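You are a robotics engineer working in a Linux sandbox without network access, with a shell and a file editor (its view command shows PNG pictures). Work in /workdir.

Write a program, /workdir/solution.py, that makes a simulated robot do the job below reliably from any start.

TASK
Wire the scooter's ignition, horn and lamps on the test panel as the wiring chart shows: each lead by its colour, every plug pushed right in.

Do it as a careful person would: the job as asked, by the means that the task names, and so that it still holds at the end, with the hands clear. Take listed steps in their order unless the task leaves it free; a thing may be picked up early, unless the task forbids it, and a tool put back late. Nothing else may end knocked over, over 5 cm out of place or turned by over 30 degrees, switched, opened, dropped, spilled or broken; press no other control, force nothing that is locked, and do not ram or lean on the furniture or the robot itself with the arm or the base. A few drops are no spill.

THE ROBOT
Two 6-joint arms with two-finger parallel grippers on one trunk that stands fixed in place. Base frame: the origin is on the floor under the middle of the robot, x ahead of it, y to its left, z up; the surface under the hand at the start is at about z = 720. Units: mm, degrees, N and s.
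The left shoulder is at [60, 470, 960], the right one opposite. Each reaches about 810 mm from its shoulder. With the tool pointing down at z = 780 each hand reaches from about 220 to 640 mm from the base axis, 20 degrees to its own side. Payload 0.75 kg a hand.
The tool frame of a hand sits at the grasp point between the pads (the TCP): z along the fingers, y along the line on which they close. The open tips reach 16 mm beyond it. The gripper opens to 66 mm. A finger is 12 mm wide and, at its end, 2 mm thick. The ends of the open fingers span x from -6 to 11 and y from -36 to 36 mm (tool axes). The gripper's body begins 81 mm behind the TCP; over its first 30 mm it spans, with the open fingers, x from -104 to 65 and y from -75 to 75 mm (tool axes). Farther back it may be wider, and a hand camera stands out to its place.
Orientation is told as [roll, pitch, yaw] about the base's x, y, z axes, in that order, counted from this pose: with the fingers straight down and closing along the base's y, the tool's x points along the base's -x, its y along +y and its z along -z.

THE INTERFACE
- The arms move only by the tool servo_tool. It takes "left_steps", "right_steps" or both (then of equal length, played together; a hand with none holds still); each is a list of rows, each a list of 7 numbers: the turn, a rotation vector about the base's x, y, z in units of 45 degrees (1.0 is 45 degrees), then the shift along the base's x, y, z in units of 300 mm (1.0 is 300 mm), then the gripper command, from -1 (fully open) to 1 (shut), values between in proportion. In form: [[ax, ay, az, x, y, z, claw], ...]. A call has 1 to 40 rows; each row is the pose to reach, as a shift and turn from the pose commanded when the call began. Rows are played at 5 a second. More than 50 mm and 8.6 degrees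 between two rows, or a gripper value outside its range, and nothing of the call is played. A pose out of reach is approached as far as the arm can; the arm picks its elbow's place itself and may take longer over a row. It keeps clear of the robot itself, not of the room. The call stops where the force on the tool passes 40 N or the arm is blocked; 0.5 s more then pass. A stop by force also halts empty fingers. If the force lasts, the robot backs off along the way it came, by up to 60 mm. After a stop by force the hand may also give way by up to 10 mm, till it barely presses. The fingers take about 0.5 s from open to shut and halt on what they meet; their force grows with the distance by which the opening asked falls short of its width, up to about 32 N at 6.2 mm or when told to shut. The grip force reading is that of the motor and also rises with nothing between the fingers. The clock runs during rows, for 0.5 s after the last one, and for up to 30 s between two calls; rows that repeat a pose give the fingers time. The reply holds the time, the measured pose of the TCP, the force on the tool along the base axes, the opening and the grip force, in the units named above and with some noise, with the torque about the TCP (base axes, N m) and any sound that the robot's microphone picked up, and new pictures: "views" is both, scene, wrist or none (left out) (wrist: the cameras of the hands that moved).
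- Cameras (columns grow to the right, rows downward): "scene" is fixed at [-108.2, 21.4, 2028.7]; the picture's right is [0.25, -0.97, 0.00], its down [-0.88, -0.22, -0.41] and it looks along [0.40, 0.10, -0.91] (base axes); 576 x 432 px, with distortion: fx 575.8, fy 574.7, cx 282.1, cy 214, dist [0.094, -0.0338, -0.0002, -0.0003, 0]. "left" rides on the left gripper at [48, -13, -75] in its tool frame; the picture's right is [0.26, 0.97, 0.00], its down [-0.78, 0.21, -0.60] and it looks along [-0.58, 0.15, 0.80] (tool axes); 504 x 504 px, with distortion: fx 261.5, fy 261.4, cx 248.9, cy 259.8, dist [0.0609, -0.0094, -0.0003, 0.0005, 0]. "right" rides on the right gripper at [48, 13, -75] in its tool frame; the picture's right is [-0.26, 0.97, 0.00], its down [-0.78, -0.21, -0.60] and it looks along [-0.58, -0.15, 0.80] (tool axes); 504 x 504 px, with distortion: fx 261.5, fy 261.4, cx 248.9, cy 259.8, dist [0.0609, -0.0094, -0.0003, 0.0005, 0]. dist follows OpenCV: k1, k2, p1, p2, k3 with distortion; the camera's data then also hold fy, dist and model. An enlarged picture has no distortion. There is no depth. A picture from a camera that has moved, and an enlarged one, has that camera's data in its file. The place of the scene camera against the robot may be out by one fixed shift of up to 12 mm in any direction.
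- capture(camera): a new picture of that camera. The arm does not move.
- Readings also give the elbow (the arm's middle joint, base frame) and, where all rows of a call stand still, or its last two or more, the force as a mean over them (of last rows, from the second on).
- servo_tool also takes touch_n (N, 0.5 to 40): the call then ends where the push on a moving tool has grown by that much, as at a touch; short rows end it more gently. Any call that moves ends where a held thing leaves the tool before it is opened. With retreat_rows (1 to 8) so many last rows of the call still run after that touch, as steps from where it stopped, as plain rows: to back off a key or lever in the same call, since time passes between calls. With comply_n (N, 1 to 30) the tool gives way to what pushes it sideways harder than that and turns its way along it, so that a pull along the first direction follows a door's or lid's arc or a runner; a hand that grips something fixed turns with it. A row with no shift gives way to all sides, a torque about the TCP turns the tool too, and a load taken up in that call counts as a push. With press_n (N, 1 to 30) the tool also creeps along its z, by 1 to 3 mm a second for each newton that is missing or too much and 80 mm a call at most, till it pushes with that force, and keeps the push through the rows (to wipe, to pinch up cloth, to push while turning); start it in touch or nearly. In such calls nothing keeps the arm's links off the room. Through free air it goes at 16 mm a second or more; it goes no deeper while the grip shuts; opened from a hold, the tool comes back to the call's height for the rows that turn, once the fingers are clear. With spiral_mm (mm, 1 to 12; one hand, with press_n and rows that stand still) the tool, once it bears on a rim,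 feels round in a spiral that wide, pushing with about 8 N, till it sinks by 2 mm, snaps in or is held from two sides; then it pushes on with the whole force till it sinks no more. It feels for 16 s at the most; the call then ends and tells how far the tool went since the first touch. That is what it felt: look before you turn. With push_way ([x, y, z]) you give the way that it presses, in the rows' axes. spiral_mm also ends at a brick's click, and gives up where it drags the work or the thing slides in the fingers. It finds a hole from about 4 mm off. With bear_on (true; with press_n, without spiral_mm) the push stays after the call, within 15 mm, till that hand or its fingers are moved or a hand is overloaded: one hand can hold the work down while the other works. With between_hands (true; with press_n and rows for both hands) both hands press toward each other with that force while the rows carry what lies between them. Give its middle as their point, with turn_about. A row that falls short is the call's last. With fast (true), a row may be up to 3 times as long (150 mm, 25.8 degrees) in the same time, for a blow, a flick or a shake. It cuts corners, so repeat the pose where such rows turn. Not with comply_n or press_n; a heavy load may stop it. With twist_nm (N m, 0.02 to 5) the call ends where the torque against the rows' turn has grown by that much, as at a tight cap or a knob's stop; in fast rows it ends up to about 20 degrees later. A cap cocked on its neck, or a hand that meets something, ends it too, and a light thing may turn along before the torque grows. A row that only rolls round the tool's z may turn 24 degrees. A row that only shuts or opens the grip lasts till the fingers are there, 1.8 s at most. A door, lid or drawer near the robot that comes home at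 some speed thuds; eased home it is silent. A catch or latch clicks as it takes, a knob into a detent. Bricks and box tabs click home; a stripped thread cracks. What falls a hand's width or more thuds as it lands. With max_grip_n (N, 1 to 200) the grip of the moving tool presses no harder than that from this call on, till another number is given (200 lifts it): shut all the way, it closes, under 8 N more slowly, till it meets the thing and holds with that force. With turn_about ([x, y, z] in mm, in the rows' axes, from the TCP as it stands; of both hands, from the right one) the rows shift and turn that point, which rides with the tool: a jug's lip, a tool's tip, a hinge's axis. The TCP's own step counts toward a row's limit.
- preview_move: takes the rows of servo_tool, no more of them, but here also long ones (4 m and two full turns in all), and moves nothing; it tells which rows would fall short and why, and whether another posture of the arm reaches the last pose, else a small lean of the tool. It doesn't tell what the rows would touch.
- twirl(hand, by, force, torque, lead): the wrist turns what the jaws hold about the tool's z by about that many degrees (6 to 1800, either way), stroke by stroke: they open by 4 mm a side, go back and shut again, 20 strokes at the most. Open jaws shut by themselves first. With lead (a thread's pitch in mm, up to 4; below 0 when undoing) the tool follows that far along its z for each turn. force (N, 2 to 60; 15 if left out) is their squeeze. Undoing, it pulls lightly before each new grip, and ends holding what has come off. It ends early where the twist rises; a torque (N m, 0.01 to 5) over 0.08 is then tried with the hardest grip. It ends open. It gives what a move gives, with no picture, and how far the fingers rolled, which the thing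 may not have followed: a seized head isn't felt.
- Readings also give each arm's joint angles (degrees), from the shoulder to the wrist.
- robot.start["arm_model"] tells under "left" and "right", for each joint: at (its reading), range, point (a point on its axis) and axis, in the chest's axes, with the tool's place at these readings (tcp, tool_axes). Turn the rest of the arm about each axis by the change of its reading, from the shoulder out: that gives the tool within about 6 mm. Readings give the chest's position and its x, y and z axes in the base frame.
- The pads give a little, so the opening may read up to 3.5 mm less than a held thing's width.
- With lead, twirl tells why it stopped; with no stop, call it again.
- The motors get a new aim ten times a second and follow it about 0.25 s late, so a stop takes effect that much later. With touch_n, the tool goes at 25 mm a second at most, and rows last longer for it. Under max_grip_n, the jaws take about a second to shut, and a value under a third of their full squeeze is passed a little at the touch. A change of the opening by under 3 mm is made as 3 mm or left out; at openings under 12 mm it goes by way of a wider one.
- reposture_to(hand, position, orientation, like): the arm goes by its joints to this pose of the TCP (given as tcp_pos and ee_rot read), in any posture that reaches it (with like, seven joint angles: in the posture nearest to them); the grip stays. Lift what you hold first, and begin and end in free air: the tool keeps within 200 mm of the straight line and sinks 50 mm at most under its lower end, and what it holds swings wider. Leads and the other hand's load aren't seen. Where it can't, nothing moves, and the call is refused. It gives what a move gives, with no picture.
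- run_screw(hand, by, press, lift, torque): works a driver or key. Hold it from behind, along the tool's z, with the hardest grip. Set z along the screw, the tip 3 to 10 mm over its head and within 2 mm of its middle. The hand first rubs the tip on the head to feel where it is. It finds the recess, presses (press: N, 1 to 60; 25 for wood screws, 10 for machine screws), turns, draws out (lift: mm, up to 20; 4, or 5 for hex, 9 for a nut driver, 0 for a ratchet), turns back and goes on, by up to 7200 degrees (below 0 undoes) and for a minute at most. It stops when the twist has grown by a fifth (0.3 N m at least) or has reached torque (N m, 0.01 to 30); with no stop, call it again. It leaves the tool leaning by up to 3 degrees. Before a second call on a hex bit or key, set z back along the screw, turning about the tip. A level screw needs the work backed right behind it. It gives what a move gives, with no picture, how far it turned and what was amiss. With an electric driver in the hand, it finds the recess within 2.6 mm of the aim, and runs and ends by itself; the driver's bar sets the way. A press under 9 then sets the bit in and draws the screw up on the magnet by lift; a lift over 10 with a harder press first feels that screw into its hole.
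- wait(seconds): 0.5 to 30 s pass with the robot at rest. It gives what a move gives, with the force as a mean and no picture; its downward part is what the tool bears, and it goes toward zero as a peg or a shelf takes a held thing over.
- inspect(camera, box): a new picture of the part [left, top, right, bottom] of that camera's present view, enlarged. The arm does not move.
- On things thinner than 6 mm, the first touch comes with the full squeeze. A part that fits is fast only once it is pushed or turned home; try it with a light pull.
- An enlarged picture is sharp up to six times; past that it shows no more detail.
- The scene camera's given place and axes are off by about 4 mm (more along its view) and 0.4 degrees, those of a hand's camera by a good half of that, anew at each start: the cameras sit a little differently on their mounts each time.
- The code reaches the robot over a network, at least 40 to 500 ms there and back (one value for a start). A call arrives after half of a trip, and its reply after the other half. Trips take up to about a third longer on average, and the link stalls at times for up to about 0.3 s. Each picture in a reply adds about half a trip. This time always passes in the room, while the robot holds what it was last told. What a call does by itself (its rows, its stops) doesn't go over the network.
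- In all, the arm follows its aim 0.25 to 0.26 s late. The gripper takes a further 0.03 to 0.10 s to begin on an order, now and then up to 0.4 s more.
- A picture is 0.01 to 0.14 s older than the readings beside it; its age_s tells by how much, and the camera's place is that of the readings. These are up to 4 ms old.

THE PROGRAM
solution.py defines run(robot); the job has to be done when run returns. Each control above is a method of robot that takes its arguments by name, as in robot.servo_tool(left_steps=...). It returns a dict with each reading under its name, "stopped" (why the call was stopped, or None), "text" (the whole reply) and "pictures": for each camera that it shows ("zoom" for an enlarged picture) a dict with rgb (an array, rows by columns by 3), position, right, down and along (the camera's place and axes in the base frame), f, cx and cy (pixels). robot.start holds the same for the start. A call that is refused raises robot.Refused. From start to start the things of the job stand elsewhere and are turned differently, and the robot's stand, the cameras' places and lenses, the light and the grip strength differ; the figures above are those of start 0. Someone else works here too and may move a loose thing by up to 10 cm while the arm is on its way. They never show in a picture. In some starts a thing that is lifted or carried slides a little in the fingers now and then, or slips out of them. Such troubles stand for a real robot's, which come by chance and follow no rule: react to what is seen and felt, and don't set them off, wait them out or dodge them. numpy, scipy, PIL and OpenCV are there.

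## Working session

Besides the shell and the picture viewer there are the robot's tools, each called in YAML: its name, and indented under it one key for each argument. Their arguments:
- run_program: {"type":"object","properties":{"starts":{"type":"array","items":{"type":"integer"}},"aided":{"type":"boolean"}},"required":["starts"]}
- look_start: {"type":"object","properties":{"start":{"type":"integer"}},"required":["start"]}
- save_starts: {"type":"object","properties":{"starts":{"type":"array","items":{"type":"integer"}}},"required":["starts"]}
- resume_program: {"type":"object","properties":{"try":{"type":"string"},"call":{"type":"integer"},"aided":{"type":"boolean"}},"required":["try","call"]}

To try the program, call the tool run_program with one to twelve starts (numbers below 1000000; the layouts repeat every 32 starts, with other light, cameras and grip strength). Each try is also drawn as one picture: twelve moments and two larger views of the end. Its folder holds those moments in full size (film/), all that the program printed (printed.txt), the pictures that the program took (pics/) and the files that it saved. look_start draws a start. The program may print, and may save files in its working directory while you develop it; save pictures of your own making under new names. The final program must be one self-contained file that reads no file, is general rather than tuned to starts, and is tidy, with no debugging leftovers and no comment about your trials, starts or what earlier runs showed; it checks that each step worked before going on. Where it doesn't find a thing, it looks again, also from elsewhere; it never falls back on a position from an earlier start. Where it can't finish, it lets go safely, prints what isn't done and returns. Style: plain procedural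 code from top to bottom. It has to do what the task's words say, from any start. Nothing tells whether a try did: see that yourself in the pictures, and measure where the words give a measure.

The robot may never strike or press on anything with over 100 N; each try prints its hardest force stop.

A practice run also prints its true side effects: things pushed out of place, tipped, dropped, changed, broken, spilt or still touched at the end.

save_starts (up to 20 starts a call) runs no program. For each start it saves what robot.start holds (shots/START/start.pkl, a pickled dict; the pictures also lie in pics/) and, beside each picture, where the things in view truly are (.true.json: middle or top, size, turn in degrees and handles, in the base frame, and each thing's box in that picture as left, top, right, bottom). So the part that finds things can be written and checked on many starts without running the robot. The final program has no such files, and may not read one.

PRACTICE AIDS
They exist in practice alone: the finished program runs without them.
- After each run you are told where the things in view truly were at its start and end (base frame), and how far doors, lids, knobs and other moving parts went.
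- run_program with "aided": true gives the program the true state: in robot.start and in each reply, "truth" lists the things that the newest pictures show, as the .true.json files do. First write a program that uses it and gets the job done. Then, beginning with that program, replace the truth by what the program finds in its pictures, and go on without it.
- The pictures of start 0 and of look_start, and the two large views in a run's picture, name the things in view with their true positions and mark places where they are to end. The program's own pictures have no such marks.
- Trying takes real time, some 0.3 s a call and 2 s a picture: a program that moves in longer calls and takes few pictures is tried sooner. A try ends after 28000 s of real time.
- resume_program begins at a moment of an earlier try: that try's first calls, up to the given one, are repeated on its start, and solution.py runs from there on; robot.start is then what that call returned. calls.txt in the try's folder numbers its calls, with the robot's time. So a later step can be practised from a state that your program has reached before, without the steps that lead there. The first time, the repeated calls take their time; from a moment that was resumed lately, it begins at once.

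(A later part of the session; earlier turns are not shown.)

```bash
cd /workdir && sed -n 420,730p job.py
```

```text
def lay_down(hand, colour, socket):
    """Put the held plug on the board, to be taken again with a better hold."""
    T = plan_rest(hand, colour, socket)
    if T is None:
        glide(hand, raised(tool(hand), -60), step=5, touch_n=10)
    elif carry(hand, colour, raised(T, 20)):
        glide(hand, T, step=5)
        settle(hand, T, tolerance=1.5, tries=2)
    state['last seen'][colour] = apply(tool(hand), state[hand]['plug'][:3, 3])
    let_go(hand)


# ---------------------------------------------------------------- keeping a lead in order

def hanging_pose(hand, place):
    """The easiest pose of the tool that has the held plug at a place, its tail leaning to the left so that the lead hangs there."""
    H, points = state[hand]['plug'], hand_points(0)
    options = []
    for heading, way, lean in lattice(range(10, 116, 15), (30, 60, 90), (20, 35, 50)):
        R = turn(lean * zyz(heading + way + 90, 90)[:, 2]) @ upright(H, 'HORN HORN', 0, heading)[:3, :3]
        T = frame(R, place - R @ H[:3, 3])
        options.append((awkwardness(hand, T, points) + abs(heading - 70) / 40 + abs(way - 45) / 60 + abs(lean - 35) / 30, T))
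    price, T = min(options, key=lambda option: option[0])
    return T if price < np.inf else None


def hang_out(hand, colour, socket):
    """Lift the lead clear of the board, so that it untwists, and set its free end down in front of the panel."""
    landing = np.array([-168, SOCKETS[socket][1] + 55, BOARD_Z])
    places = [np.r_[tool(hand)[:2, 3], 280], landing + [10, -35, 316]] + [landing + 250 * zyz(-70, swing)[:, 2] for swing in (12, 30, 50)]
    for T in [hanging_pose(hand, place) for place in places]:
        if T is not None and holding(hand):
            travel(hand, T, -100, [FINGERTIP])
    state['last seen'][colour] = landing + [10, -30, 0]


def raise_loop(hand, socket, other):
    """Hold the second plug high over its socket, so that the lead forms an upright loop as it comes down."""
    H, points = state[hand]['plug'], hand_points(0)
    away = mouth(socket) - mouth(other)
    heading = plan_insertion(hand, H, socket)[1]
    if away[0] > 0:  # round the front of the loops that stand beside the first plug
        travel(hand, frame(p=(-70, 0, 0)) @ upright(H, other, 100, heading), 75, [apply(H, PIN_TIP * UP)])
        if state.get('watch'): scene((-60, 0, 80), 300)  # DEBUG
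    for reach in (205, 185, 165):
        T = frame(p=25 * unit(away)) @ upright(H, socket, 10 + np.sqrt(max(reach ** 2 - (norm(away) + 25) ** 2, 0)), heading)
        if awkwardness(hand, T, points) < np.inf:
            travel(hand, T, 75, [apply(H, PIN_TIP * UP)])
            if state.get('watch'): scene((-60, 0, 80), 300)  # DEBUG
            return


# ---------------------------------------------------------------- plugging in

FINGER_CORNER = np.array([8.9, 0.0, 16.0])


def steer(hand, point, place):
    follow(hand, [bring_to(hand, state[hand]['q'], place, point)], hold=1)


def touch_down(hand, tip, target):
    """Steer the pin down onto the socket's mouth. It aims a little short, since the arm slides outward as it presses."""
    target = target - 1.1 * zyz(outward(hand, target), 90)[:, 2]
    trail = [apply(tool(hand), tip) - target]  # DEBUG
    for height in (6, 4, 3, 3, 3, 3):
        miss = apply(tool(hand), tip) - target
        if norm(miss[:2]) > 0.9 or miss[2] > 4.5:
            steer(hand, tip, target + height * UP)
            trail.append(apply(tool(hand), tip) - target)  # DEBUG
    for height in (-1, -3):
        steer(hand, tip, target + height * UP)
        trail.append(apply(tool(hand), tip) - target)  # DEBUG
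    note(hand, 'enter', *trail[-4:])  # DEBUG


def push(hand, point, place, forces):
    """Press a point of the tool down, harder each round till one round after a snap, and ease off. Tells whether it snapped.
    The push rocks round, since a plug jams unless it stands straight; only the light rounds are used far above the place."""
    arm = state[hand]
    out = zyz(outward(hand, place), 90)[:, 2]
    aim, snaps, bias = arm['q'] + arm['slack'], state['snaps'], 0
    miss = apply(tool(hand), point) - place
    trail = ['B']  # DEBUG
    for force in forces:
        if miss[2] < 4.5 if force < 6 else miss[2] > 7:
            continue
        last = state['snaps'] > snaps
        q = bring_to(hand, arm['q'], place + max(miss[2] - 4, 0) * UP, point)
        sway = [min(force / 2, 6) * (np.sin(a) * out + 0.35 * np.cos(a) * np.cross(UP, out)) for a in -np.arange(7) * np.pi / 3] + [0]
        aims = [q + yielding(hand, q, point, side + bias * out - force * UP) for side in sway]
        done = play(hand, aims, aim)
        aim = aims[-1] if done else arm['q']
        miss = apply(tool(hand), point) - place
        bias = np.clip(bias - 2 * (miss @ out + 0.08 * force), -4, 4)
        trail += [force, np.array([miss @ out, miss @ np.cross(UP, out), miss[2] + place[2]]), round(arm['force'][2]), '*' * (state['snaps'] - snaps)]  # DEBUG
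        if last or not done or norm(miss[:2]) > 4 or norm(arm['force']) > 34 or (miss[2] < -2.5 and state['snaps'] == snaps):
            break
    note(hand, 'pushed', *trail)  # DEBUG
    play(hand, [(aim + arm['q']) / 2, arm['q']], aim)
    arm['slack'] = np.zeros(6)
    return state['snaps'] > snaps


def shortfall(hand, colour, socket):
    """How far the plug that stands in the socket is from being right down, or None if none is seen there."""
    P = measure_plug(hand, colour, standing_plug(socket, 1), 2, 0.1, least=0.52)
    if P is None or P[2, 2] > -0.95:
        return None
    eye = (tool(hand) @ tool_camera(hand))[:3, 3] - mouth(socket)
    ray = P[:3, 3] - mouth(socket) - eye
    centre = eye - ray * (eye[:2] @ ray[:2]) / (ray[:2] @ ray[:2])
    return centre[2] - BODY if norm(centre[:2]) < 3 and norm(centre - eye - ray) < 0.06 * norm(ray) else None


def see_home(hand, colour, socket, snapped):
    """With the open fingers just behind a socket: tell whether a plug stands in it, and note whether that is right down.
    If it is not, it is pushed by its tail, where the fingers cannot slide."""
    for attempt in range(5):
        short = shortfall(hand, colour, socket)
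        note(hand, 'short', short)  # DEBUG
        home = snapped if short is None else short < 0.1 + 0.25 * snapped + 0.2 * attempt
        if home or attempt == 4:
            break
        place = mouth(socket) + 1.5 * unit(tool(hand)[:3, 2] * [1, 1, 0]) + (2 * BODY + 1.5 + (4 if short is None else short)) * UP
        for back in (8, 3, 0, 0):
            steer(hand, FINGER_CORNER + back * UP, place + back / 2 * UP)
        set_opening(hand, 0, rows=4)
        if state[hand]['gap'] < 3:
            let_go(hand)
            return False
        snapped |= push(hand, FINGER_CORNER, place * [1, 1, 0] + (2 * BODY + 3) * UP, (12, 17, 22, 25, 27, 28, 28))
        let_go(hand)
    state['seated'][socket], state['home'][socket] = colour, home
    return True


def push_again(colour, socket):
    """Go back to a plug that may stand too high in its socket, and tell whether it is there."""
    state['seated'].pop(socket, None)
    H = inv(grasp_pose(np.eye(4), GOOD_ANGLES[0])) @ plug_frame((0, 0, 0), UP)
    (price, heading), hand = min((plan_insertion(hand, H, socket), hand) for hand in SIDE)
    if price == np.inf:
        state['seated'][socket], state['home'][socket] = colour, False
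        return True
    call_up(hand)
    state[hand]['opening'] = RELEASE
    T = upright(H, socket, -4, heading)
    travel(hand, T @ frame(p=-35 * UP))
    look(hand)
    glide(hand, T @ frame(p=-14 * UP), step=8)
    look(hand)
    return see_home(hand, colour, socket, False)


def insert(hand, colour, socket):
    """Carry the held plug to the socket and push it in, and tell whether it stands there."""
    arm = state[hand]
    for along, across in ((0, 0), (0, 0), (1.5, 0), (-1.5, 0), (0, 1.5), (0, -1.5)):
        price, heading = plan_insertion(hand, arm['plug'], socket)
        note(hand, 'insertion', price, heading)  # DEBUG
        if price == np.inf or not carry(hand, colour, upright(arm['plug'], socket, 22, heading)):
            return False
        if awkwardness(hand, upright(arm['plug'], socket, -15, heading), hand_points(RELEASE)) == np.inf:
            continue
        glide(hand, upright(arm['plug'], socket, 10, heading), step=8)
        pic = look(hand, (90, 0, 410, 320))
        note(hand, 'over', pic['marks'], pic=pic)  # DEBUG
        if not check_hold(hand, colour):
            return False
        state['tried'].add(socket)
        tip = apply(arm['plug'], PIN_TIP * UP)
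        touch_down(hand, tip, mouth(socket) + turn([0, 0, heading]) @ [along, across, 0])
        snapped = push(hand, tip, mouth(socket) - 11 * UP, (3, 4, 5, 9, 13) + (() if arm['shallow'] else (17, 20, 22)))
        if snapped or (apply(tool(hand), tip)[2] < -4 and check_hold(hand, colour) and apply(tool(hand) @ arm['plug'], PIN_TIP * UP)[2] < -6):
            let_go(hand)
            return see_home(hand, colour, socket, snapped)
        glide(hand, raised(tool(hand), 20), step=5)
        if not check_hold(hand, colour):
            return False
    return False


def connect(colour, socket, hang):
    """Get a plug of this colour into the socket, and tell whether that worked."""
    for _ in range(7):
        plugs = find_loose_plugs(colour, socket)
        if any(stands_in(P, [socket]) for P in plugs) and push_again(colour, socket):
            return True
        if not plugs:
            return False
        prices = [min((plan_grasp(hand, P, socket)[0], hand) for hand in SIDE) for P in plugs]
        note('left', 'options', prices)  # DEBUG
        i = np.argmin([price + norm(P[:3, 3] - state['last seen'][colour]) / 3 for (price, _), P in zip(prices, plugs)])
        (price, hand), other = prices[i], plugs[i - 1][:3, 3]
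        state['last seen'][colour] = other
        if price == np.inf:
            return False
        if not pick(hand, colour, plugs[i], socket):
            continue
        if plan_insertion(hand, state[hand]['plug'], socket)[0] < np.inf:
            if sockets_of(colour):
                raise_loop(hand, socket, *sockets_of(colour))
            elif hang:
                hang_out(hand, colour, socket)
            elif prices[i - 1][0] == np.inf:
                tow(hand, colour, other)
            if holding(hand) and insert(hand, colour, socket):
                return True
        if holding(hand):
            lay_down(hand, colour, socket)
        else:
            state['last seen'][colour] = np.r_[tool(hand)[:2, 3], PLATE_Z]
    return False


# ---------------------------------------------------------------- checking the work

def is_empty(pic, socket):
    """Whether the socket's ring shows, which a plug would cover."""
    score = match_mark(pic, pic['rgb'].astype(np.float32).mean(2), pic['T'], state['marks'][list(SOCKETS).index(socket)], 2, 3)
    return score is not None and score.max() > 0.8


def check_work():
    """Look at every plug once more, since work on its neighbours may have drawn it out, and push again those that are not home."""
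    unseen = [socket for socket in state['seated'] if state['home'][socket]]
    faulty = [socket for socket in state['seated'] if socket not in unseen]
    for turned in (0, 60, -60):
        for y in (-100, 0, 110):
            near = [socket for socket in unseen if abs(SOCKETS[socket][1] - y) < 65]
            pic = overlook(np.array([-35, y, BODY]), turned, 15) if near else None
            if pic is not None: note(pic['hand'], 'check', y, turned, pic['marks'], pic=pic)  # DEBUG
            for socket in near if pic is not None and pic['marks'] else ():
                short = np.inf if is_empty(pic, socket) else shortfall(pic['hand'], state['seated'][socket], socket)
                note(pic['hand'], 'checked', socket, short)  # DEBUG
                if short is not None:
                    unseen.remove(socket)
                    faulty += [socket] * int(short > 1.5)
    note('left', 'unseen', unseen, faulty)  # DEBUG
    for socket in faulty:
        state['last seen'][state['seated'][socket]] = mouth(socket)
        push_again(state['seated'][socket], socket)


# ---------------------------------------------------------------- the job

# The wiring chart: each lead and its two sockets, in the order in which they are wired; where to look for its first plug;
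# and whether it has to be hung out, because its loop would otherwise sag over sockets that are still empty.
WIRING = [('red', ('MAGNETO IGN', 'COIL IGN'), (60, 255), False),
          ('yellow', ('MAGNETO LIGHT', 'SWITCH IN'), (20, 255), False),
          ('white', ('SWITCH STOP', 'COIL STOP'), (-120, 255), False),
          ('green', ('HORN HORN', 'SWITCH HORN'), (60, -255), True),
          ('blue', ('HEADLAMP HEAD', 'SWITCH HEAD'), (-25, -255), False),
          ('purple', ('TAIL LAMP TAIL', 'SWITCH TAIL'), (-70, -255), False)]


def find_panel():
    """Find the panel and learn both arms by it; if that fails, the arms are moved aside for another look."""
    for _ in range(3):
        state['x'] = np.r_[panel_from_afar(), np.zeros(60)]
        state['P'] = np.diag(np.r_[0.1, 0.1, 2, 15, 15, 1, ARM_SPREAD, ARM_SPREAD] ** 2)
        if learn_arm('right') and learn_arm('left'):
            return True
        for hand in SIDE:
            park(hand)
    return False


def open_jobs():
    return [(colour, socket, hang) for colour, sockets, _, hang in WIRING for socket in sockets if socket not in state['seated']]


def wire_panel():
    for _ in range(3):
        for colour, socket, hang in open_jobs():
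            ok = connect(colour, socket, hang)  # DEBUG=connect(colour, socket, hang)
            print('RESULT', colour, socket, ok, state['home'].get(socket)); scene((-20, 0, 30), 300); dump(socket.replace(' ', '_'))  # DEBUG
        check_work()
        if not open_jobs():
            return


def run(robot):
    start_up(robot)
    state.update({'marks': draw_marks(), 'seated': {}, 'home': {}, 'tried': set(), 'prices': {}, 'at work': 'right',
                  'last seen': {colour: np.array([*place, BOARD_Z]) for colour, _, place, _ in WIRING}})
    try:
        if find_panel():
            dump('learnt')  # DEBUG
            wire_panel()
        else:
            print('The panel was not found.')
    except robot.Refused as reason:
        print('A move was refused:', reason)
    if holding(state['at work']):
        let_go(state['at work'])
    park(state['at work'])
    for colour, sockets, _, _ in WIRING:
        for socket in sockets:
            if socket not in state['seated']:
                print(f'Not done: there is no {colour} plug in {socket}.')
            elif not state['home'][socket]:
                print(f'Not done: the {colour} plug in {socket} may not be right in.')
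    scene((-20, 0, 30), 300); print(' ' * 3000)  # DEBUG
```

```bash
cd /workdir && cat panel.py plug.py
```

```text
# ---------------------------------------------------------------- the panel
# Places on the panel are counted from its middle at the level of the sockets: x away from the robot, y to the left.

# Socket: x, y and the type size of the word printed in front of it.
SOCKETS = {
    'MAGNETO IGN': (1, 162, 11.6), 'MAGNETO LIGHT': (1, 122, 11.35), 'COIL IGN': (1, 62, 11.6),
    'COIL STOP': (1, 22, 10.05), 'HORN HORN': (1, -50, 9.2), 'HEADLAMP HEAD': (1, -140, 9.7),
    'SWITCH IN': (-67, 115, 12.65), 'SWITCH STOP': (-67, 75, 10.05), 'SWITCH HORN': (-67, 35, 9.2),
    'SWITCH HEAD': (-67, -5, 9.7), 'SWITCH TAIL': (-67, -45, 12.7), 'TAIL LAMP TAIL': (-67, -115, 12.7)}
CAPTIONS = {
    'MAGNETO': (-28, 141.9, 11.35), 'COIL': (-28, 42, 14.1), 'HORN': (-28, -50, 11.35),
    'HEADLAMP': (-28, -140, 11.7), 'SWITCH': (-95, 35, 12.7), 'TAIL LAMP': (-95, -135, 14.1)}
PLATE_HALF, PLATE_Z, BOARD_Z, SOCKET_HEIGHT = (105, 195), -20.0, -36.0, 768.0

# Letter: advance and pen strokes, in hundredths of the type size.
GLYPHS = {
    'A': (72, "11 6 33 63 39 63 61 6, 22 23 50 23"),
    'C': (72, "62 51 53 61 39 64 19 56 12 35 19 13 39 5 54 9 63 19"),
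    'D': (72, "14 6 14 63 38 63 56 54 61 35 56 15 38 6 14 6"),
    'E': (67, "56 63 14 63 14 6 57 6, 14 35 53 35"),
    'G': (78, "64 52 54 62 39 64 19 56 12 35 19 13 39 5 54 7 65 13 65 31 46 31"),
    'H': (72, "14 6 14 63, 58 6 58 63, 14 35 58 35"),
    'I': (28, "14 6 14 63"),
    'L': (61, "14 63 14 6 52 6"),
    'M': (83, "13 6 13 63 21 63 42 6 62 63 70 63 70 6"),
    'N': (72, "13 6 13 63 17 63 55 6 59 6 59 63"),
    'O': (78, "39 5 19 13 12 35 19 56 39 64 59 56 66 35 59 13 39 5"),
    'P': (67, "14 6 14 63 42 63 56 55 56 38 42 30 14 30"),
    'R': (72, "14 6 14 63 45 63 59 56 59 40 45 32 14 32, 42 32 59 6"),
    'S': (67, "54 54 45 63 33 64 20 62 13 51 20 40 46 32 56 20 48 8 33 5 19 8 11 17"),
    'T': (61, "7 63 54 63, 30 63 30 6"),
    'W': (94, "9 63 26 6 47 63 68 6 85 63"),
    ' ': (28, "")}


def lettering(word, x, y, size):
    lines, pen = [], 0
    for before, letter in zip(' ' + word, word):
        pen -= {'TA': 7, 'TO': 2}.get(before + letter, 0)
        advance, strokes = GLYPHS[letter]
        lines += [np.array(s.split(), float).reshape(-1, 2) + [pen, 0] for s in strokes.split(',') if s]
        pen += advance
    return [np.c_[x - 0.07 + (s[:, 1] - 34.5) * size / 100, y - (s[:, 0] - pen / 2) * size / 100] for s in lines]


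def draw_mark(centre, half, lines, width):
    n = np.round((np.array(half) + 4) * 12).astype(int)
    ink = np.zeros(2 * n + 1, np.uint8)
    points = [np.round(((s - centre[:2]) * 12 + n)[:, ::-1] * 16).astype(np.int32) for s in lines]
    cv2.polylines(ink, points, False, 255, round(width * 12), cv2.LINE_AA, 4)
    return dict(centre=np.array(centre, float), half=np.array(half), ink=ink.astype(np.float32))


def draw_marks():
    """The socket rings and pieces of the printed words: the landmarks by which a camera finds its place."""
    angles = np.radians(np.arange(0, 361, 15))
    ring = 2.55 * np.c_[np.cos(angles), np.sin(angles)]
    marks = [draw_mark((x, y, 0), (5, 5), [ring + [x, y]], 0.85) for x, y, _ in SOCKETS.values()]
    words = [(name.split()[-1], x - 14, y, size, 0) for name, (x, y, size) in SOCKETS.items()]
    for word, x, y, size, z in words + [(name, *place, PLATE_Z) for name, place in CAPTIONS.items()]:
        lines = lettering(word, x, y, size)
        across = np.vstack(lines)[:, 1]
        cuts = np.linspace(across.min() - 2.5, across.max() + 2.5, max(1, round((np.ptp(across) + 5) / 17)) + 1)
        marks += [draw_mark((x, (a + b) / 2, z), (0.345 * size + 1, (b - a) / 2), lines, 0.13 * size) for a, b in zip(cuts, cuts[1:])]
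    return marks


# ---------------------------------------------------------------- pictures

def camera_frame(pic):
    u, _, vt = np.linalg.svd(np.array([pic['right'], pic['down'], pic['along']], float).T)
    return frame(u @ vt, pic['position'])


def pixels(pic, points, T=None):
    T = pic['T'] if T is None else T
    c = (np.asarray(points, float) - T[:3, 3]) @ T[:3, :3]
    return c[..., :2] / np.maximum(c[..., 2:], 1.0) * pic['f'] + [pic['cx'], pic['cy']]


def flatten(pic, image, centre, half, k, T=None):
    """A level patch as if seen from straight above, k pixels to the mm; rows run along x, columns along y."""
    n = np.round(np.array(half) * k).astype(int)
    K = np.array([[pic['f'], 0, pic['cx']], [0, pic['f'], pic['cy']], [0, 0, 1]])
    plane = np.array([[0, 1 / k, centre[0] - n[0] / k], [1 / k, 0, centre[1] - n[1] / k], [0, 0, centre[2]], [0, 0, 1]])
    H = K @ inv(pic['T'] if T is None else T)[:3] @ plane
    patch = cv2.warpPerspective(image, H, (2 * n[1] + 1, 2 * n[0] + 1), flags=cv2.INTER_LINEAR | cv2.WARP_INVERSE_MAP)
    patch[H[2, 0] * np.arange(2 * n[1] + 1) + H[2, 1] * np.arange(2 * n[0] + 1)[:, None] + H[2, 2] < 1] = 0
    return patch


def peak(score):
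    """Offset of the best match from the middle of a score map, and its score."""
    i, j = np.unravel_index(np.argmax(score), score.shape)
    if not (0 < i < score.shape[0] - 1 and 0 < j < score.shape[1] - 1):
        return np.zeros(2), 0.0
    s = score[i - 1:i + 2, j - 1:j + 2].astype(float)
    mixed = (s[2, 2] + s[0, 0] - s[0, 2] - s[2, 0]) / 4
    curve = np.array([[s[0, 1] + s[2, 1] - 2 * s[1, 1], mixed], [mixed, s[1, 0] + s[1, 2] - 2 * s[1, 1]]])
    step = -np.linalg.pinv(curve) @ [(s[2, 1] - s[0, 1]) / 2, (s[1, 2] - s[1, 0]) / 2]
    return np.array([i, j]) + step.clip(-1, 1) - np.array(score.shape) // 2, s[1, 1]


def match_mark(pic, grey, T, mark, reach, k):
    """Scores of a landmark at all places within reach of where it is expected; None if it cannot be in view."""
    uv = pixels(pic, mark['centre'] + np.array([[0, 0, 0], [1, 0, 0], [0, 1, 0]]), T)
    J = (uv[1:] - uv[0]).T
    scale = np.linalg.svd(J, compute_uv=False)
    margin = (reach - 5) * scale[0]
    if (mark['centre'] - T[:3, 3]) @ T[:3, 2] < 30 or scale[1] < 0.45:
        return None
    if np.any(uv[0] < -margin) or np.any(uv[0] > np.array(grey.shape[::-1]) + margin):
        return None
    blur = inv(J.T @ J) + np.eye(2) * (0.5 if reach > 8 else 0.15) ** 2
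    grid = np.stack(np.mgrid[-3 * k:3 * k + 1, -3 * k:3 * k + 1], -1) / k
    kernel = np.exp(-0.5 * np.einsum('abi,ij,abj->ab', grid, inv(blur), grid))
    skip, middle, n = 12 // k, np.array(mark['ink'].shape) // 2, np.round(mark['half'] * k).astype(int)
    ink = cv2.GaussianBlur(mark['ink'], (0, 0), 4 / k)[middle[0] % skip::skip, middle[1] % skip::skip]
    low, high = middle // skip - n, middle // skip + n + 1
    template = cv2.filter2D(ink, -1, kernel)[low[0]:high[0], low[1]:high[1]]
    patch = flatten(pic, grey, mark['centre'], (n + round(reach * k)) / k, k, T)
    return np.nan_to_num(cv2.matchTemplate(patch, template, cv2.TM_CCOEFF_NORMED)).clip(-1, 1)


def sight_marks(pic, grey, T, reach):
    """Landmarks found in a picture: their places on the panel, and their pixels."""
    k = 2 if reach > 8 else 3 if reach > 3 else 6
    maps = [(mark['centre'], match_mark(pic, grey, T, mark, reach, k)) for mark in state['marks']]
    maps = [(centre, score) for centre, score in maps if score is not None]
    shift = np.zeros(2)
    if reach > 8 and maps:
        votes = sum(cv2.dilate((score - 0.5).clip(0) ** 2, np.ones((13, 13))) for _, score in maps)
        i, j = np.unravel_index(np.argmax(cv2.GaussianBlur(votes, (0, 0), 2)), votes.shape)
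        maps = [(centre, np.pad(score, 14)[i:i + 29, j:j + 29]) for centre, score in maps]
        shift = (np.array([i, j]) - np.array(votes.shape) // 2) / k
    found = [(centre, *peak(score)) for centre, score in maps]
    found = [(centre, centre + np.r_[shift + offset / k, 0]) for centre, offset, best in found if best > (0.6 if reach > 3 else 0.75)]
    found = np.reshape(found, (-1, 2, 3))
    return found[:, 0], pixels(pic, found[:, 1], T)


def locate(pic, spread, reach):
    """Fit the camera's pose to the landmarks. Gives the pose, the root of its weight and the count of landmarks that agree."""
    grey = pic['rgb'].astype(np.float32).mean(2)
    prior = np.linalg.cholesky(inv(spread)).T
    v = np.zeros(6)
    for r in [reach] + [r for r in (7, 3, 1.5) if r < reach]:
        places, uv = sight_marks(pic, grey, pic['T'] @ nudge(v), r)
        if len(places) < 2:
            return None, None, 0
        noise = np.hypot(0.25, 0.08 * pic['f'] / norm(places - pic['T'][:3, 3], axis=1))[:, None]

        def misses(v):
            return ((pixels(pic, places, pic['T'] @ nudge(v)) - uv) / noise).ravel()

        for tolerance in np.repeat([40, 12, 4] if r >= 3 else [4, 2.5], 3):
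            distance = norm(misses(v).reshape(-1, 2), axis=1)
            weight = np.repeat(1 / np.sqrt(1 + (distance / tolerance) ** 4), 2)
            A = jacobian(misses, v, [0.01] * 6) * weight[:, None]
            v = v - np.linalg.lstsq(np.vstack([A, prior]), np.r_[weight * misses(v), prior @ v], rcond=None)[0]
    u, s, vt = np.linalg.svd(A, full_matrices=False)
    pull = -u.T @ (weight * misses(v))
    return pic['T'] @ nudge(v), (s[:, None] * vt, pull), int((distance < 3).sum())


def look(hand, box=(0, 0, 504, 504), need=3):
    """Take a picture with a hand's camera, and correct the calibration by the landmarks in it."""
    pic = dict(state['robot'].inspect(camera=hand, box=[int(b) for b in box])['pictures']['zoom'], hand=hand)
    arm = state[hand]
    q = arm['q'] = inverse(hand, camera_frame(pic) @ inv(arm['mount']))
    rest = np.arange(len(state['x']))[arm_part(hand)][REST]
    fade = np.ones(len(state['x']))
    fade[rest] = min(nearness(hand, q), 0.98)
    state['x'], state['P'] = state['x'] * fade, state['P'] * np.outer(fade, fade)
    state['P'][rest, rest] += (1 - fade[rest] ** 2) * ARM_SPREAD[REST] ** 2
    state['P'][:6, :6] += np.diag([0, 0, 0.02, 0.15, 0.15, 0]) ** 2
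    arm['seen_at'] = q

    def camera(x):
        return true_tool(hand, q, x) @ tool_camera(hand, x)

    pic['T'] = camera(state['x'])
    A = jacobian(lambda x: twist(inv(pic['T']) @ camera(x)), state['x'], [0.01] * len(state['x']))
    spread = A @ state['P'] @ A.T
    doubt = np.sqrt(np.trace(spread[:3, :3])) * np.radians(1) * (pic['T'][2, 3] + 100) + np.sqrt(np.trace(spread[3:, 3:]))
    reach = float(np.clip(2 * doubt + 3, 6, 70))
    T, weight, pic['marks'] = locate(pic, spread * 4, reach)
    if pic['marks'] >= (need if reach < 15 else 6 if reach < 35 else 10):
        calibrate(hand, lambda x: weight[0] @ twist(inv(T) @ camera(x)) - weight[1])
        pic['T'] = camera(state['x'])
    else:
        pic['marks'] = 0
    return pic


def panel_from_afar():
    """The rough place of the blue-grey panel in the scene camera's picture, in the base frame."""
    pic = state['robot'].inspect(camera='scene', box=[0, 0, 576, 432])['pictures']['zoom']
    rgb = cv2.GaussianBlur(pic['rgb'].astype(np.float32), (0, 0), 1)
    blue = np.clip((rgb[..., 2] + rgb[..., 1] - 2 * rgb[..., 0]) / (rgb.sum(2) + 60), -0.1, 0.1)
    centre, k = np.array([500, 0, SOCKET_HEIGHT + PLATE_Z]), 0.25
    plan = flatten(pic, blue, centre, (500, 700), k, camera_frame(pic))
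    grid = np.stack(np.mgrid[-40:41, -62:63], -1) / k
    best = (-1, None)
    for yaw in range(-20, 21, 4):
        inside = np.all(np.abs(grid @ turn([0, 0, yaw])[:2, :2]) < PLATE_HALF, -1)
        offset, score = peak(cv2.matchTemplate(plan, inside.astype(np.float32), cv2.TM_CCOEFF_NORMED))
        if score > best[0]:
            best = score, np.r_[0, 0, yaw, centre[:2] + offset / k, SOCKET_HEIGHT]
    return best[1]


# ---------------------------------------------------------------- outlines

def sample(image, uv):
    uv = uv.astype(np.float32).reshape(len(uv), -1, 2)
    return cv2.remap(image, uv, None, cv2.INTER_LINEAR)


def spaced(lines):
    """Points along lines given as (start, end, count), and the lines' directions there."""
    return np.array([(a + (b - a) * s, unit(b - a)) for a, b, n in lines for s in (np.arange(n) + 0.7) / (n + 0.4)]).transpose(1, 0, 2)


def find_edges(pic, points, ways, reach):
    """The strongest edges within reach mm of the given edge points: pixels, normals, strengths and pixels to the mm."""
    uv = pixels(pic, points)
    along = pixels(pic, points + ways) - uv
    along /= norm(along, axis=1)[:, None] + 1e-9
    normal = along[:, ::-1] * [1, -1]
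    scale = pic['f'] / norm(points.mean(0) - pic['T'][:3, 3])
    reach = max(reach * scale, 1.2)
    offsets = np.arange(-np.ceil(reach) - 3, np.ceil(reach) + 3.1, 0.5)
    across = uv[:, None] + normal[:, None] * offsets[:, None]
    image = np.sqrt(pic['rgb'].astype(np.float32))
    profile = np.mean([sample(image, across + along[:, None] * s * scale) for s in (-0.6, -0.3, 0, 0.3, 0.6)], 0)
    slope = norm(gaussian_filter1d(profile, 1.5, axis=1, order=1), axis=2)
    crest = (slope[:, 1:-1] >= slope[:, 2:]) & (slope[:, 1:-1] > slope[:, :-2])
    i = (np.sqrt(slope[:, 1:-1]) * crest * np.exp(-0.7 * (offsets[1:-1] / reach) ** 2)).argmax(1) + 1
    a, b, c = (slope[np.arange(len(i)), i + k] for k in (-1, 0, 1))
    shift = offsets[i] + np.clip(0.25 * (a - c) / (a - 2 * b + c - 1e-9), -0.5, 0.5)
    return uv + normal * shift[:, None], normal, b, scale


def fit_outline(pics, outline, P, spread, reaches):
    """Fit a thing's pose to its edges in the pictures. Gives the pose and the share of its edges that were met."""
    v, prior = np.zeros(6), 1 / np.array(spread, float)
    for reach in reaches:
        pose, seen = P @ nudge(v), []
        for pic in pics:
            points, ways = outline(apply(inv(pose), pic['T'][:3, 3]))
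            seen.append((pic, points, *find_edges(pic, apply(pose, points), ways @ pose[:3, :3].T, reach)))

        def misses(v):
            return np.concatenate([((pixels(pic, apply(P @ nudge(v), points)) - uv) * normal).sum(1) / np.hypot(0.3, 0.06 * scale)
                                   for pic, points, uv, normal, _, scale in seen])

        clear = np.clip(np.concatenate([s[4] for s in seen]) / 0.2 - 0.3, 0, 1)
        for tolerance in np.array([5, 3, 2]) * max(reach, 0.6):
            weight = clear / np.sqrt(1 + (misses(v) / tolerance) ** 4)
            A = np.vstack([jacobian(misses, v, [0.01] * 6) * weight[:, None], np.diag(prior)])
            v = v - np.linalg.lstsq(A, np.r_[weight * misses(v), prior * v], rcond=None)[0]
    return P @ nudge(v), float(np.mean(clear / (1 + (misses(v) / 1.6) ** 4)))


def finger_outline(eye):
    corners = np.array([[12.2, 47.2, -6], [8.9, 33.35, 16], [-1.4, 33.25, 16], [-9.3, 35.45, -6]])
    return spaced([(a * [1, s, 1], b * [1, s, 1], n) for s in (-1, 1) for a, b, n in zip(corners, corners[1:], (8, 5, 8))])


def find_fingers(hand, pics):
    """Correct the camera's place on the hand by the open fingertips, which stay dark in all the pictures."""
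    dark = np.max([cv2.GaussianBlur(pic['rgb'], (0, 0), 0.6).mean(2) for pic in pics], 0).clip(0, 100).astype(np.float32)
    pic = dict(pics[0], rgb=cv2.merge([dark] * 3), T=state[hand]['mount'])
    points, ways = finger_outline(None)
    outward = np.cross(ways, points - pic['T'][:3, 3]) * np.sign(points[:, 1:2])
    outward /= norm(outward, axis=1)[:, None]
    shifts = np.mgrid[-8:8.1:0.7, -8:8.1:0.7, -8:8.1:2].reshape(3, -1).T @ pic['T'][:3, :3].T
    outer, inner = (sample(dark, pixels(pic, shifts[:, None] + points + s * outward)) for s in (1, -1))
    start = frame(p=shifts[np.abs((outer - inner).mean(1)).argmax()])
    P, share = fit_outline([pic], finger_outline, start, [0.3] * 3 + [3] * 3, [1, 0.7, 0.5])
    if share > 0.5:
        tip = apply(inv(pic['T']) @ P, FINGERTIP)
        calibrate(hand, lambda x: (apply(inv(tool_camera(hand, x)), FINGERTIP) - tip) / [0.2, 0.2, 0.7])
    note(hand, 'fingers', share, state['x'][arm_part(hand)][:24], state['x'][:6])  # DEBUG


# ---------------------------------------------------------------- plugs
# A plug's frame sits in the middle of its eight-sided body, z toward the pin, x out of one of the flats.

RADIUS, BODY, PIN_TIP, TAIL = 6.5, 12.5, 26.5, 22.5
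FINGERTIP = np.array([3.7, 0.0, 16.0])
HUES = {'red': (3, 10, 0.5), 'yellow': (48, 7, 0.6), 'green': (131, 25, 0.35), 'blue': (221, 11, 0.45), 'purple': (284, 25, 0.35)}
HOPS = [s * np.array(hop) for s in (-1, 1) for hop in [(0, 18, 0, 0, 0, 0), (0, 36, 0, 0, 0, 0), (0, 0, 0, 8, 0, 0), (0, 0, 0, 0, 0, 3.5), (0, 0, 0, 0, 0, 7)]]


def colour_map(rgb, colour):
    """How much each pixel looks like a lead of this colour, from 0 to 1."""
    hue, saturation, value = cv2.split(cv2.cvtColor(cv2.GaussianBlur(rgb, (0, 0), 0.7).astype(np.float32) / 255, cv2.COLOR_RGB2HSV))
    if colour == 'white':
        return np.clip((0.26 - saturation) / 0.08, 0, 1) * np.clip((value - 0.42) / 0.2, 0, 1)
    middle, width, least = HUES[colour]
    return (np.clip((width - np.abs(wrap(hue - middle))) / 4 + 0.5, 0, 1) * np.clip((saturation - least) / 0.15 + 0.5, 0, 1)
            * np.clip((value - 0.1) / 0.08, 0, 1))


def heading_of(v):
    return np.degrees(np.arctan2(v[1], v[0]))


def plug_frame(centre, axis, up=UP):
    side = unit(np.cross(axis, up + np.array([1e-6, 2e-6, 0])))
    return frame(np.c_[np.cross(side, axis), side, axis], centre)


def lying_plug(x, y, z, heading):
    return plug_frame((x, y, z), zyz(heading, 90)[:, 2])


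def plug_outline(eye):
    """The edges of a plug that are seen from this place in its frame."""
    flats = np.array([zyz(45 * i, 90)[:, 2] for i in range(8)])
    corners = RADIUS * (flats + np.roll(flats, -1, 0)) / (1 + np.sqrt(0.5))
    facing = flats @ eye - RADIUS > 0.08 * norm(eye)
    end = BODY * UP
    lines = [(corners[i] - end, corners[i] + end, 8) for i in range(8) if facing[i] or facing[i - 7]]
    lines += [(corners[i - 1] + s * end, corners[i] + s * end, 3) for i in range(8) for s in (-1, 1)
              if facing[i] or (s * eye[2] - BODY > 0.35 * norm(eye) and s > 0)]
    side = unit(np.cross(UP, eye))
    for s, length, wide, narrow in ((-1, TAIL - BODY, 4.4, 2.5), (1, PIN_TIP - BODY - 3, 1.5, 1.5)):
        hidden = max(0, BODY - s * eye[2]) / max(norm(eye[:2]), 1) * RADIUS / length
        if hidden < 0.6:
            for base, top in ((k * wide * side + s * end, k * narrow * side + s * (BODY + length) * UP) for k in (-1, 1)):
                lines.append((base + (top - base) * hidden, top, 3))
            lines += [(PIN_TIP * UP - 0.3 * side, PIN_TIP * UP + 0.3 * side, 2)] * (s > 0)
    return spaced(lines or [(corners[i - 1] - end, corners[i] - end, 3) for i in range(8)])


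def plug_likeness(pic, tint, centres, axes):
    """For many poses at once: how much of the plug's shape has the colour, less how much of its surroundings has."""
    inside = [(a, b, 0) for a in (-10, -5, 0, 5, 10) for b in (-5, 0, 5)] + [(-16, 2, 0), (-16, -2, 0), (-20, 0, 0), (-24, 0, 0)]
    outside = [(a, s * b, c) for s in (-1, 1) for a, b, c in
               [(-9, 9.5, 0), (-3, 9.5, 0), (3, 9.5, 0), (9, 9.5, 0), (-16, 6.5, -1), (-21, 5.5, -1), (15, 3.5, 1), (15, 5.5, 1)]]
    a, b, beyond = np.array(inside + outside, float).T[:, :, None]
    view = centres - pic['T'][:3, 3]
    view /= norm(view, axis=1)[:, None]
    side = np.cross(axes, view)
    side /= norm(side, axis=1)[:, None] + 1e-9
    cap = np.cross(view, side) * RADIUS * np.abs((axes * view).sum(1))[:, None]
    values = sample(tint, pixels(pic, centres[:, None] + a * axes[:, None] + b * side[:, None] + beyond * cap[:, None]))
    return values[:, :len(inside)].mean(1) - values[:, len(inside):].mean(1)


def match_plug(pics, colour, P, spread, sway):
    """The pose near P whose shape fits the colour best. spread: how far its middle may be off (3 x 3); sway: its direction."""
    random = np.random.default_rng(0)
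    tints = [cv2.GaussianBlur(colour_map(pic['rgb'], colour), (0, 0), 0.8 * pic['f'] / norm(P[:3, 3] - pic['T'][:3, 3])) for pic in pics]
    guesses = np.r_[P[:3, 3], P[:3, 2]] + np.c_[random.normal(size=(3000, 3)) @ spread, random.normal(size=(3000, 3)) * sway]
    for size in (1.5, 1.0, 0.6, 0.3, 0):
        guesses[:, 3:] /= norm(guesses[:, 3:], axis=1)[:, None]
        scores = np.mean([plug_likeness(pic, tint, guesses[:, :3], guesses[:, 3:]) for pic, tint in zip(pics, tints)], 0)
        best = guesses[np.argsort(-scores)[:40]]
        guesses = np.repeat(best, 25, 0) + random.normal(size=(1000, 6)) * size * [1, 1, 1, 0.08, 0.08, 0.08]
    middle = best[:8].mean(0)
    return plug_frame(middle[:3], unit(middle[3:]), P[:3, 0]), scores.max()


def fit_plug(pic, P, rounds=3):
    """Fit a plug's edges, starting at P and hopping on from the best fit so far. Gives the pose and the share of edges met."""
    spread = (10, 10, 15, 4, 4, 4)
    best = P, 0
    for hops in [[np.zeros(6)]] + [HOPS] * rounds:
        start = best[0] if best[1] > 0.55 else P
        facing = plug_frame(start[:3, 3], start[:3, 2], pic['T'][:3, 3] - start[:3, 3])
        fits = [fit_outline([pic], plug_outline, facing @ nudge(hop) @ nudge([0, 0, roll, 0, 0, 0]), spread, [2.2, 1.4, 0.8])
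                for hop in hops for roll in (-15, 0, 15)]
        fits = [fit for fit in fits if abs(unit(fit[0][:3, 3] - pic['T'][:3, 3]) @ fit[0][:3, 2]) < 0.88]
        fits = [fit_outline([pic], plug_outline, pose, spread, [1.2, 0.7, 0.4]) for pose, _ in sorted(fits, key=lambda fit: -fit[1])[:3]]
        before, best = best[1], max(fits + [best], key=lambda fit: fit[1])
        if best[1] > 0.88 or best[1] < before + 0.01:
            break
    return best


def search_fingers(pic, colour):
    """The likeliest poses of a plug anywhere between the fingers. The picture's pose and these are in the tool's frame."""
    scale = pic['f'] / norm(FINGERTIP - pic['T'][:3, 3])
    image = cv2.GaussianBlur(np.sqrt(pic['rgb'].astype(np.float32)), (0, 0), 0.35 * scale)
    slopes = [cv2.Sobel(image, -1, *order, scale=scale / 8) for order in ((1, 0), (0, 1))]
    tint = cv2.GaussianBlur(colour_map(pic['rgb'], colour), (0, 0), 0.8 * scale)
    shifts, found = lattice(np.arange(-7, 12, 2), [-0.7, 0, 0.7], np.arange(-22, 16, 0.8)), []
    for angle in range(15, 115, 6):
        P = frame(turn([0, angle, 0]), FINGERTIP)
        points, ways = plug_outline(apply(inv(P), pic['T'][:3, 3]))
        along = pixels(pic, apply(P, points + ways)) - pixels(pic, apply(P, points))
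        length = norm(along, axis=1) / scale + 1e-9
        along /= scale * length[:, None]
        du, dv = (sample(slope, pixels(pic, apply(P, shifts[:, None] + points))) for slope in slopes)
        strength = norm(du * along[:, 1:] - dv * along[:, :1], axis=2)
        clear = strength / (strength + norm(du * along[:, :1] + dv * along[:, 1:], axis=2) + 0.4)
        centres = apply(P, shifts)
        score = (clear - 0.25) @ length / 60 + 0.2 * plug_likeness(pic, tint, centres, np.tile(P[:3, 2], (len(shifts), 1)))
        found.append((score.max(), frame(P[:3, :3], centres[score.argmax()])))
    return [P for _, P in sorted(found, key=lambda fit: -fit[0])[:4]]


def spot_plugs(pic, colour):
    """Rough poses of whatever in the picture may be a plug of this colour, the likeliest first."""
    centre, half = np.array([-45, 0, PLATE_Z]), np.array([200, 480])
    plan = flatten(pic, colour_map(pic['rgb'], colour), centre, half, 1)
    blobs = cv2.GaussianBlur(plan, (0, 0), 4.5) - cv2.GaussianBlur(plan, (0, 0), 13)
    tops = np.argwhere((blobs > 0.2) & (blobs == cv2.dilate(blobs, np.ones((21, 21)))))
    found = []
    for top in sorted(tops, key=lambda top: -blobs[tuple(top)])[:10]:
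        place = centre + np.r_[top - half, 0]
        ray = unit(place - pic['T'][:3, 3])
        found.append(match_plug([pic], colour, frame(p=place), 3 * np.eye(3) + 12 * np.outer(ray, ray), (10, 10, 3)))
    return [P for P, score in sorted(found, key=lambda fit: -fit[1]) if score > 0.5]
```

```bash
cd /workdir && cat t24.py && cat t21.py && cat show.py && cat log.sh && cat lib.py | head -60 && ls runs | tail -20
```

```text
import sys,re
exec(open('/workdir/lib.py').read())
ims=[]
for run in sys.argv[2:]:
    txt=open(f'/workdir/runs/{run}/printed.txt').read()
    for sock in eval(sys.argv[1]):
        part=txt[:txt.index(sock+' True')] if sock+' True' in txt else txt[:txt.index(sock+' False')]
        part=part[part.rindex('\nRESULT',0,len(part)-30):]
        ns=re.findall(r' over (p\d\d\d)',part)
        if not ns: ims.append(np.zeros((320,320,3),np.uint8)); continue
        pic=load(run,ns[0]); im=bright(pic['rgb'],0.6)
        for u in pixels(pic,[mouth(sock)+7*zyz(a,90)[:,2] for a in range(0,360,20)]): cv2.circle(im,tuple(u.astype(int)),1,(0,255,255),-1)
        im=cv2.resize(im,(320,320),interpolation=cv2.INTER_AREA); cv2.putText(im,run[-7:]+' '+sock,(3,14),0,0.5,(0,255,255),1); ims.append(im)
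sheet(ims,6)
import sys,re
exec(open('/workdir/lib.py').read())
ims=[]
for run in sys.argv[2:]:
    ns=[m.group(1) for m in re.finditer(r' scene (p\d\d\d)', open(f'/workdir/runs/{run}/printed.txt').read())]
    for i in eval(sys.argv[1]):
        pic=load(run,ns[i]); im=bright(pic['rgb'],0.6); h,w=im.shape[:2]
        ims.append(cv2.resize(im,(640,480),interpolation=cv2.INTER_CUBIC))
sheet(ims,3)
import sys
exec(open('/workdir/lib.py').read())
# usage: show.py rundir cols size n n n-m ...
run,cols,size=sys.argv[1],int(sys.argv[2]),int(sys.argv[3])
ims=[]; ns=[]
for a in sys.argv[4:]:
    if a[0].isdigit():
        b=a.split('-'); ns+=['p%03d'%i for i in range(int(b[0]),int(b[-1])+1)]
    else:
        import re
        ns+=[m.group(1) for m in re.finditer(r' %s (p\d\d\d)'%a, open(f'/workdir/runs/{run}/printed.txt').read())]
for n in ns:
    if not os.path.exists(f'/workdir/runs/{run}/{n}.pkl'): continue
    pic=load(run,n); im=bright(pic['rgb'])
    if pic['plug'] is not None:
        P=pic['plug']; X,_=plug_outline(apply(inv(P),pic['T'][:3,3])); X=np.vstack([X,[[0,0,PIN_TIP]]])
        for u in pixels(pic,apply(P,X)): cv2.circle(im,tuple(np.clip(u+.5,-999,999).astype(int)),1,(255,0,255),-1)
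    k=size/im.shape[1]; im=cv2.resize(im,None,fx=k,fy=k,interpolation=cv2.INTER_AREA if k<1 else cv2.INTER_CUBIC)
    cv2.putText(im,n+' '+pic['what'],(3,14),0,0.5,(0,255,255),1); ims.append(im)
sheet(ims,cols)
#!/bin/bash
# log.sh run [pattern] [width]
grep -E "${2:-RESULT|pushed|lay down|depth|grasp|insertion}" runs/$1/printed.txt | sed -e 's/ it sank and bears again.*/ SANK/' -e 's/the force on the tool passed its limit.*/FORCE/' -e 's/  */ /g' | cut -c1-${3:-130}
import os
for f in ('core.py','panel.py','plug.py','job.py','dev.py'):
    exec(open('/workdir/'+f).read())
def load(run,n):
    d=pickle.load(open(f'/workdir/runs/{run}/{n}.pkl','rb')); state.update(d.get('state',{})); 
    if 'marks' not in state: state['marks']=draw_marks()
    pic=d['pic']
    if 'png' in pic: pic['rgb']=cv2.imdecode(np.frombuffer(pic['png'],np.uint8),1)
    pic['plug']=d.get('plug'); pic['what']=d.get('what','')
    return pic
def bright(rgb,g=0.7): return (255*(rgb[:,:,::-1]/255.)**g).astype(np.uint8).copy()
def overlay(pic,P,k=3,half=40,g=0.7):
    im=cv2.resize(bright(pic['rgb'],g),None,fx=k,fy=k,interpolation=cv2.INTER_CUBIC)
    X,_=plug_outline(apply(inv(P),pic['T'][:3,3])); X=np.vstack([X,[[0,0,PIN_TIP]]])
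    for u in pixels(pic,apply(P,X)): cv2.circle(im,tuple(((u+.5)*k).astype(int)),1,(255,0,255),-1)
    c=(pixels(pic,P[:3,3])+.5)*k; s=half*k*pic['f']/norm(P[:3,3]-pic['T'][:3,3])
    M=np.array([[s/200,0,c[0]-s],[0,s/200,c[1]-s]])
    return cv2.warpAffine(im,M,(400,400),flags=cv2.WARP_INVERSE_MAP|cv2.INTER_LINEAR)
def sheet(ims,cols,name='m'):
    H=max(i.shape[0] for i in ims);W=max(i.shape[1] for i in ims)
    ims=[np.pad(i,((0,H-i.shape[0]),(0,W-i.shape[1]),(0,0))) for i in ims]
    while len(ims)%cols: ims.append(ims[0]*0)
    cv2.imwrite(f'/workdir/tmp/{name}.png',np.vstack([np.hstack(ims[i:i+cols]) for i in range(0,len(ims),cols)]))
class Fake: pass
def offline(s):
    import json
    r=Fake(); r.start=pickle.load(open(f'/workdir/shots/{s}/start.pkl','rb')); start_up(r)
    state['x']=np.zeros(66); state['seated']={}; state['prices']={}; state['at work']=None
    state['x'][3:6]=[*CENTRES[s],768]
import json
CENTRES={int(k):v for k,v in json.load(open('/workdir/centres.json')).items()} if os.path.exists('/workdir/centres.json') else {}
020_start2
021_start2
022_start2
023_start2
024_start1
024_start2
025_start2
026_start2
027_start30
027_start5
028_start33
028_start35
028_start38
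028_start45
028_start49
028_start55
029_start38
030_start38
031_start38
032_start38
```

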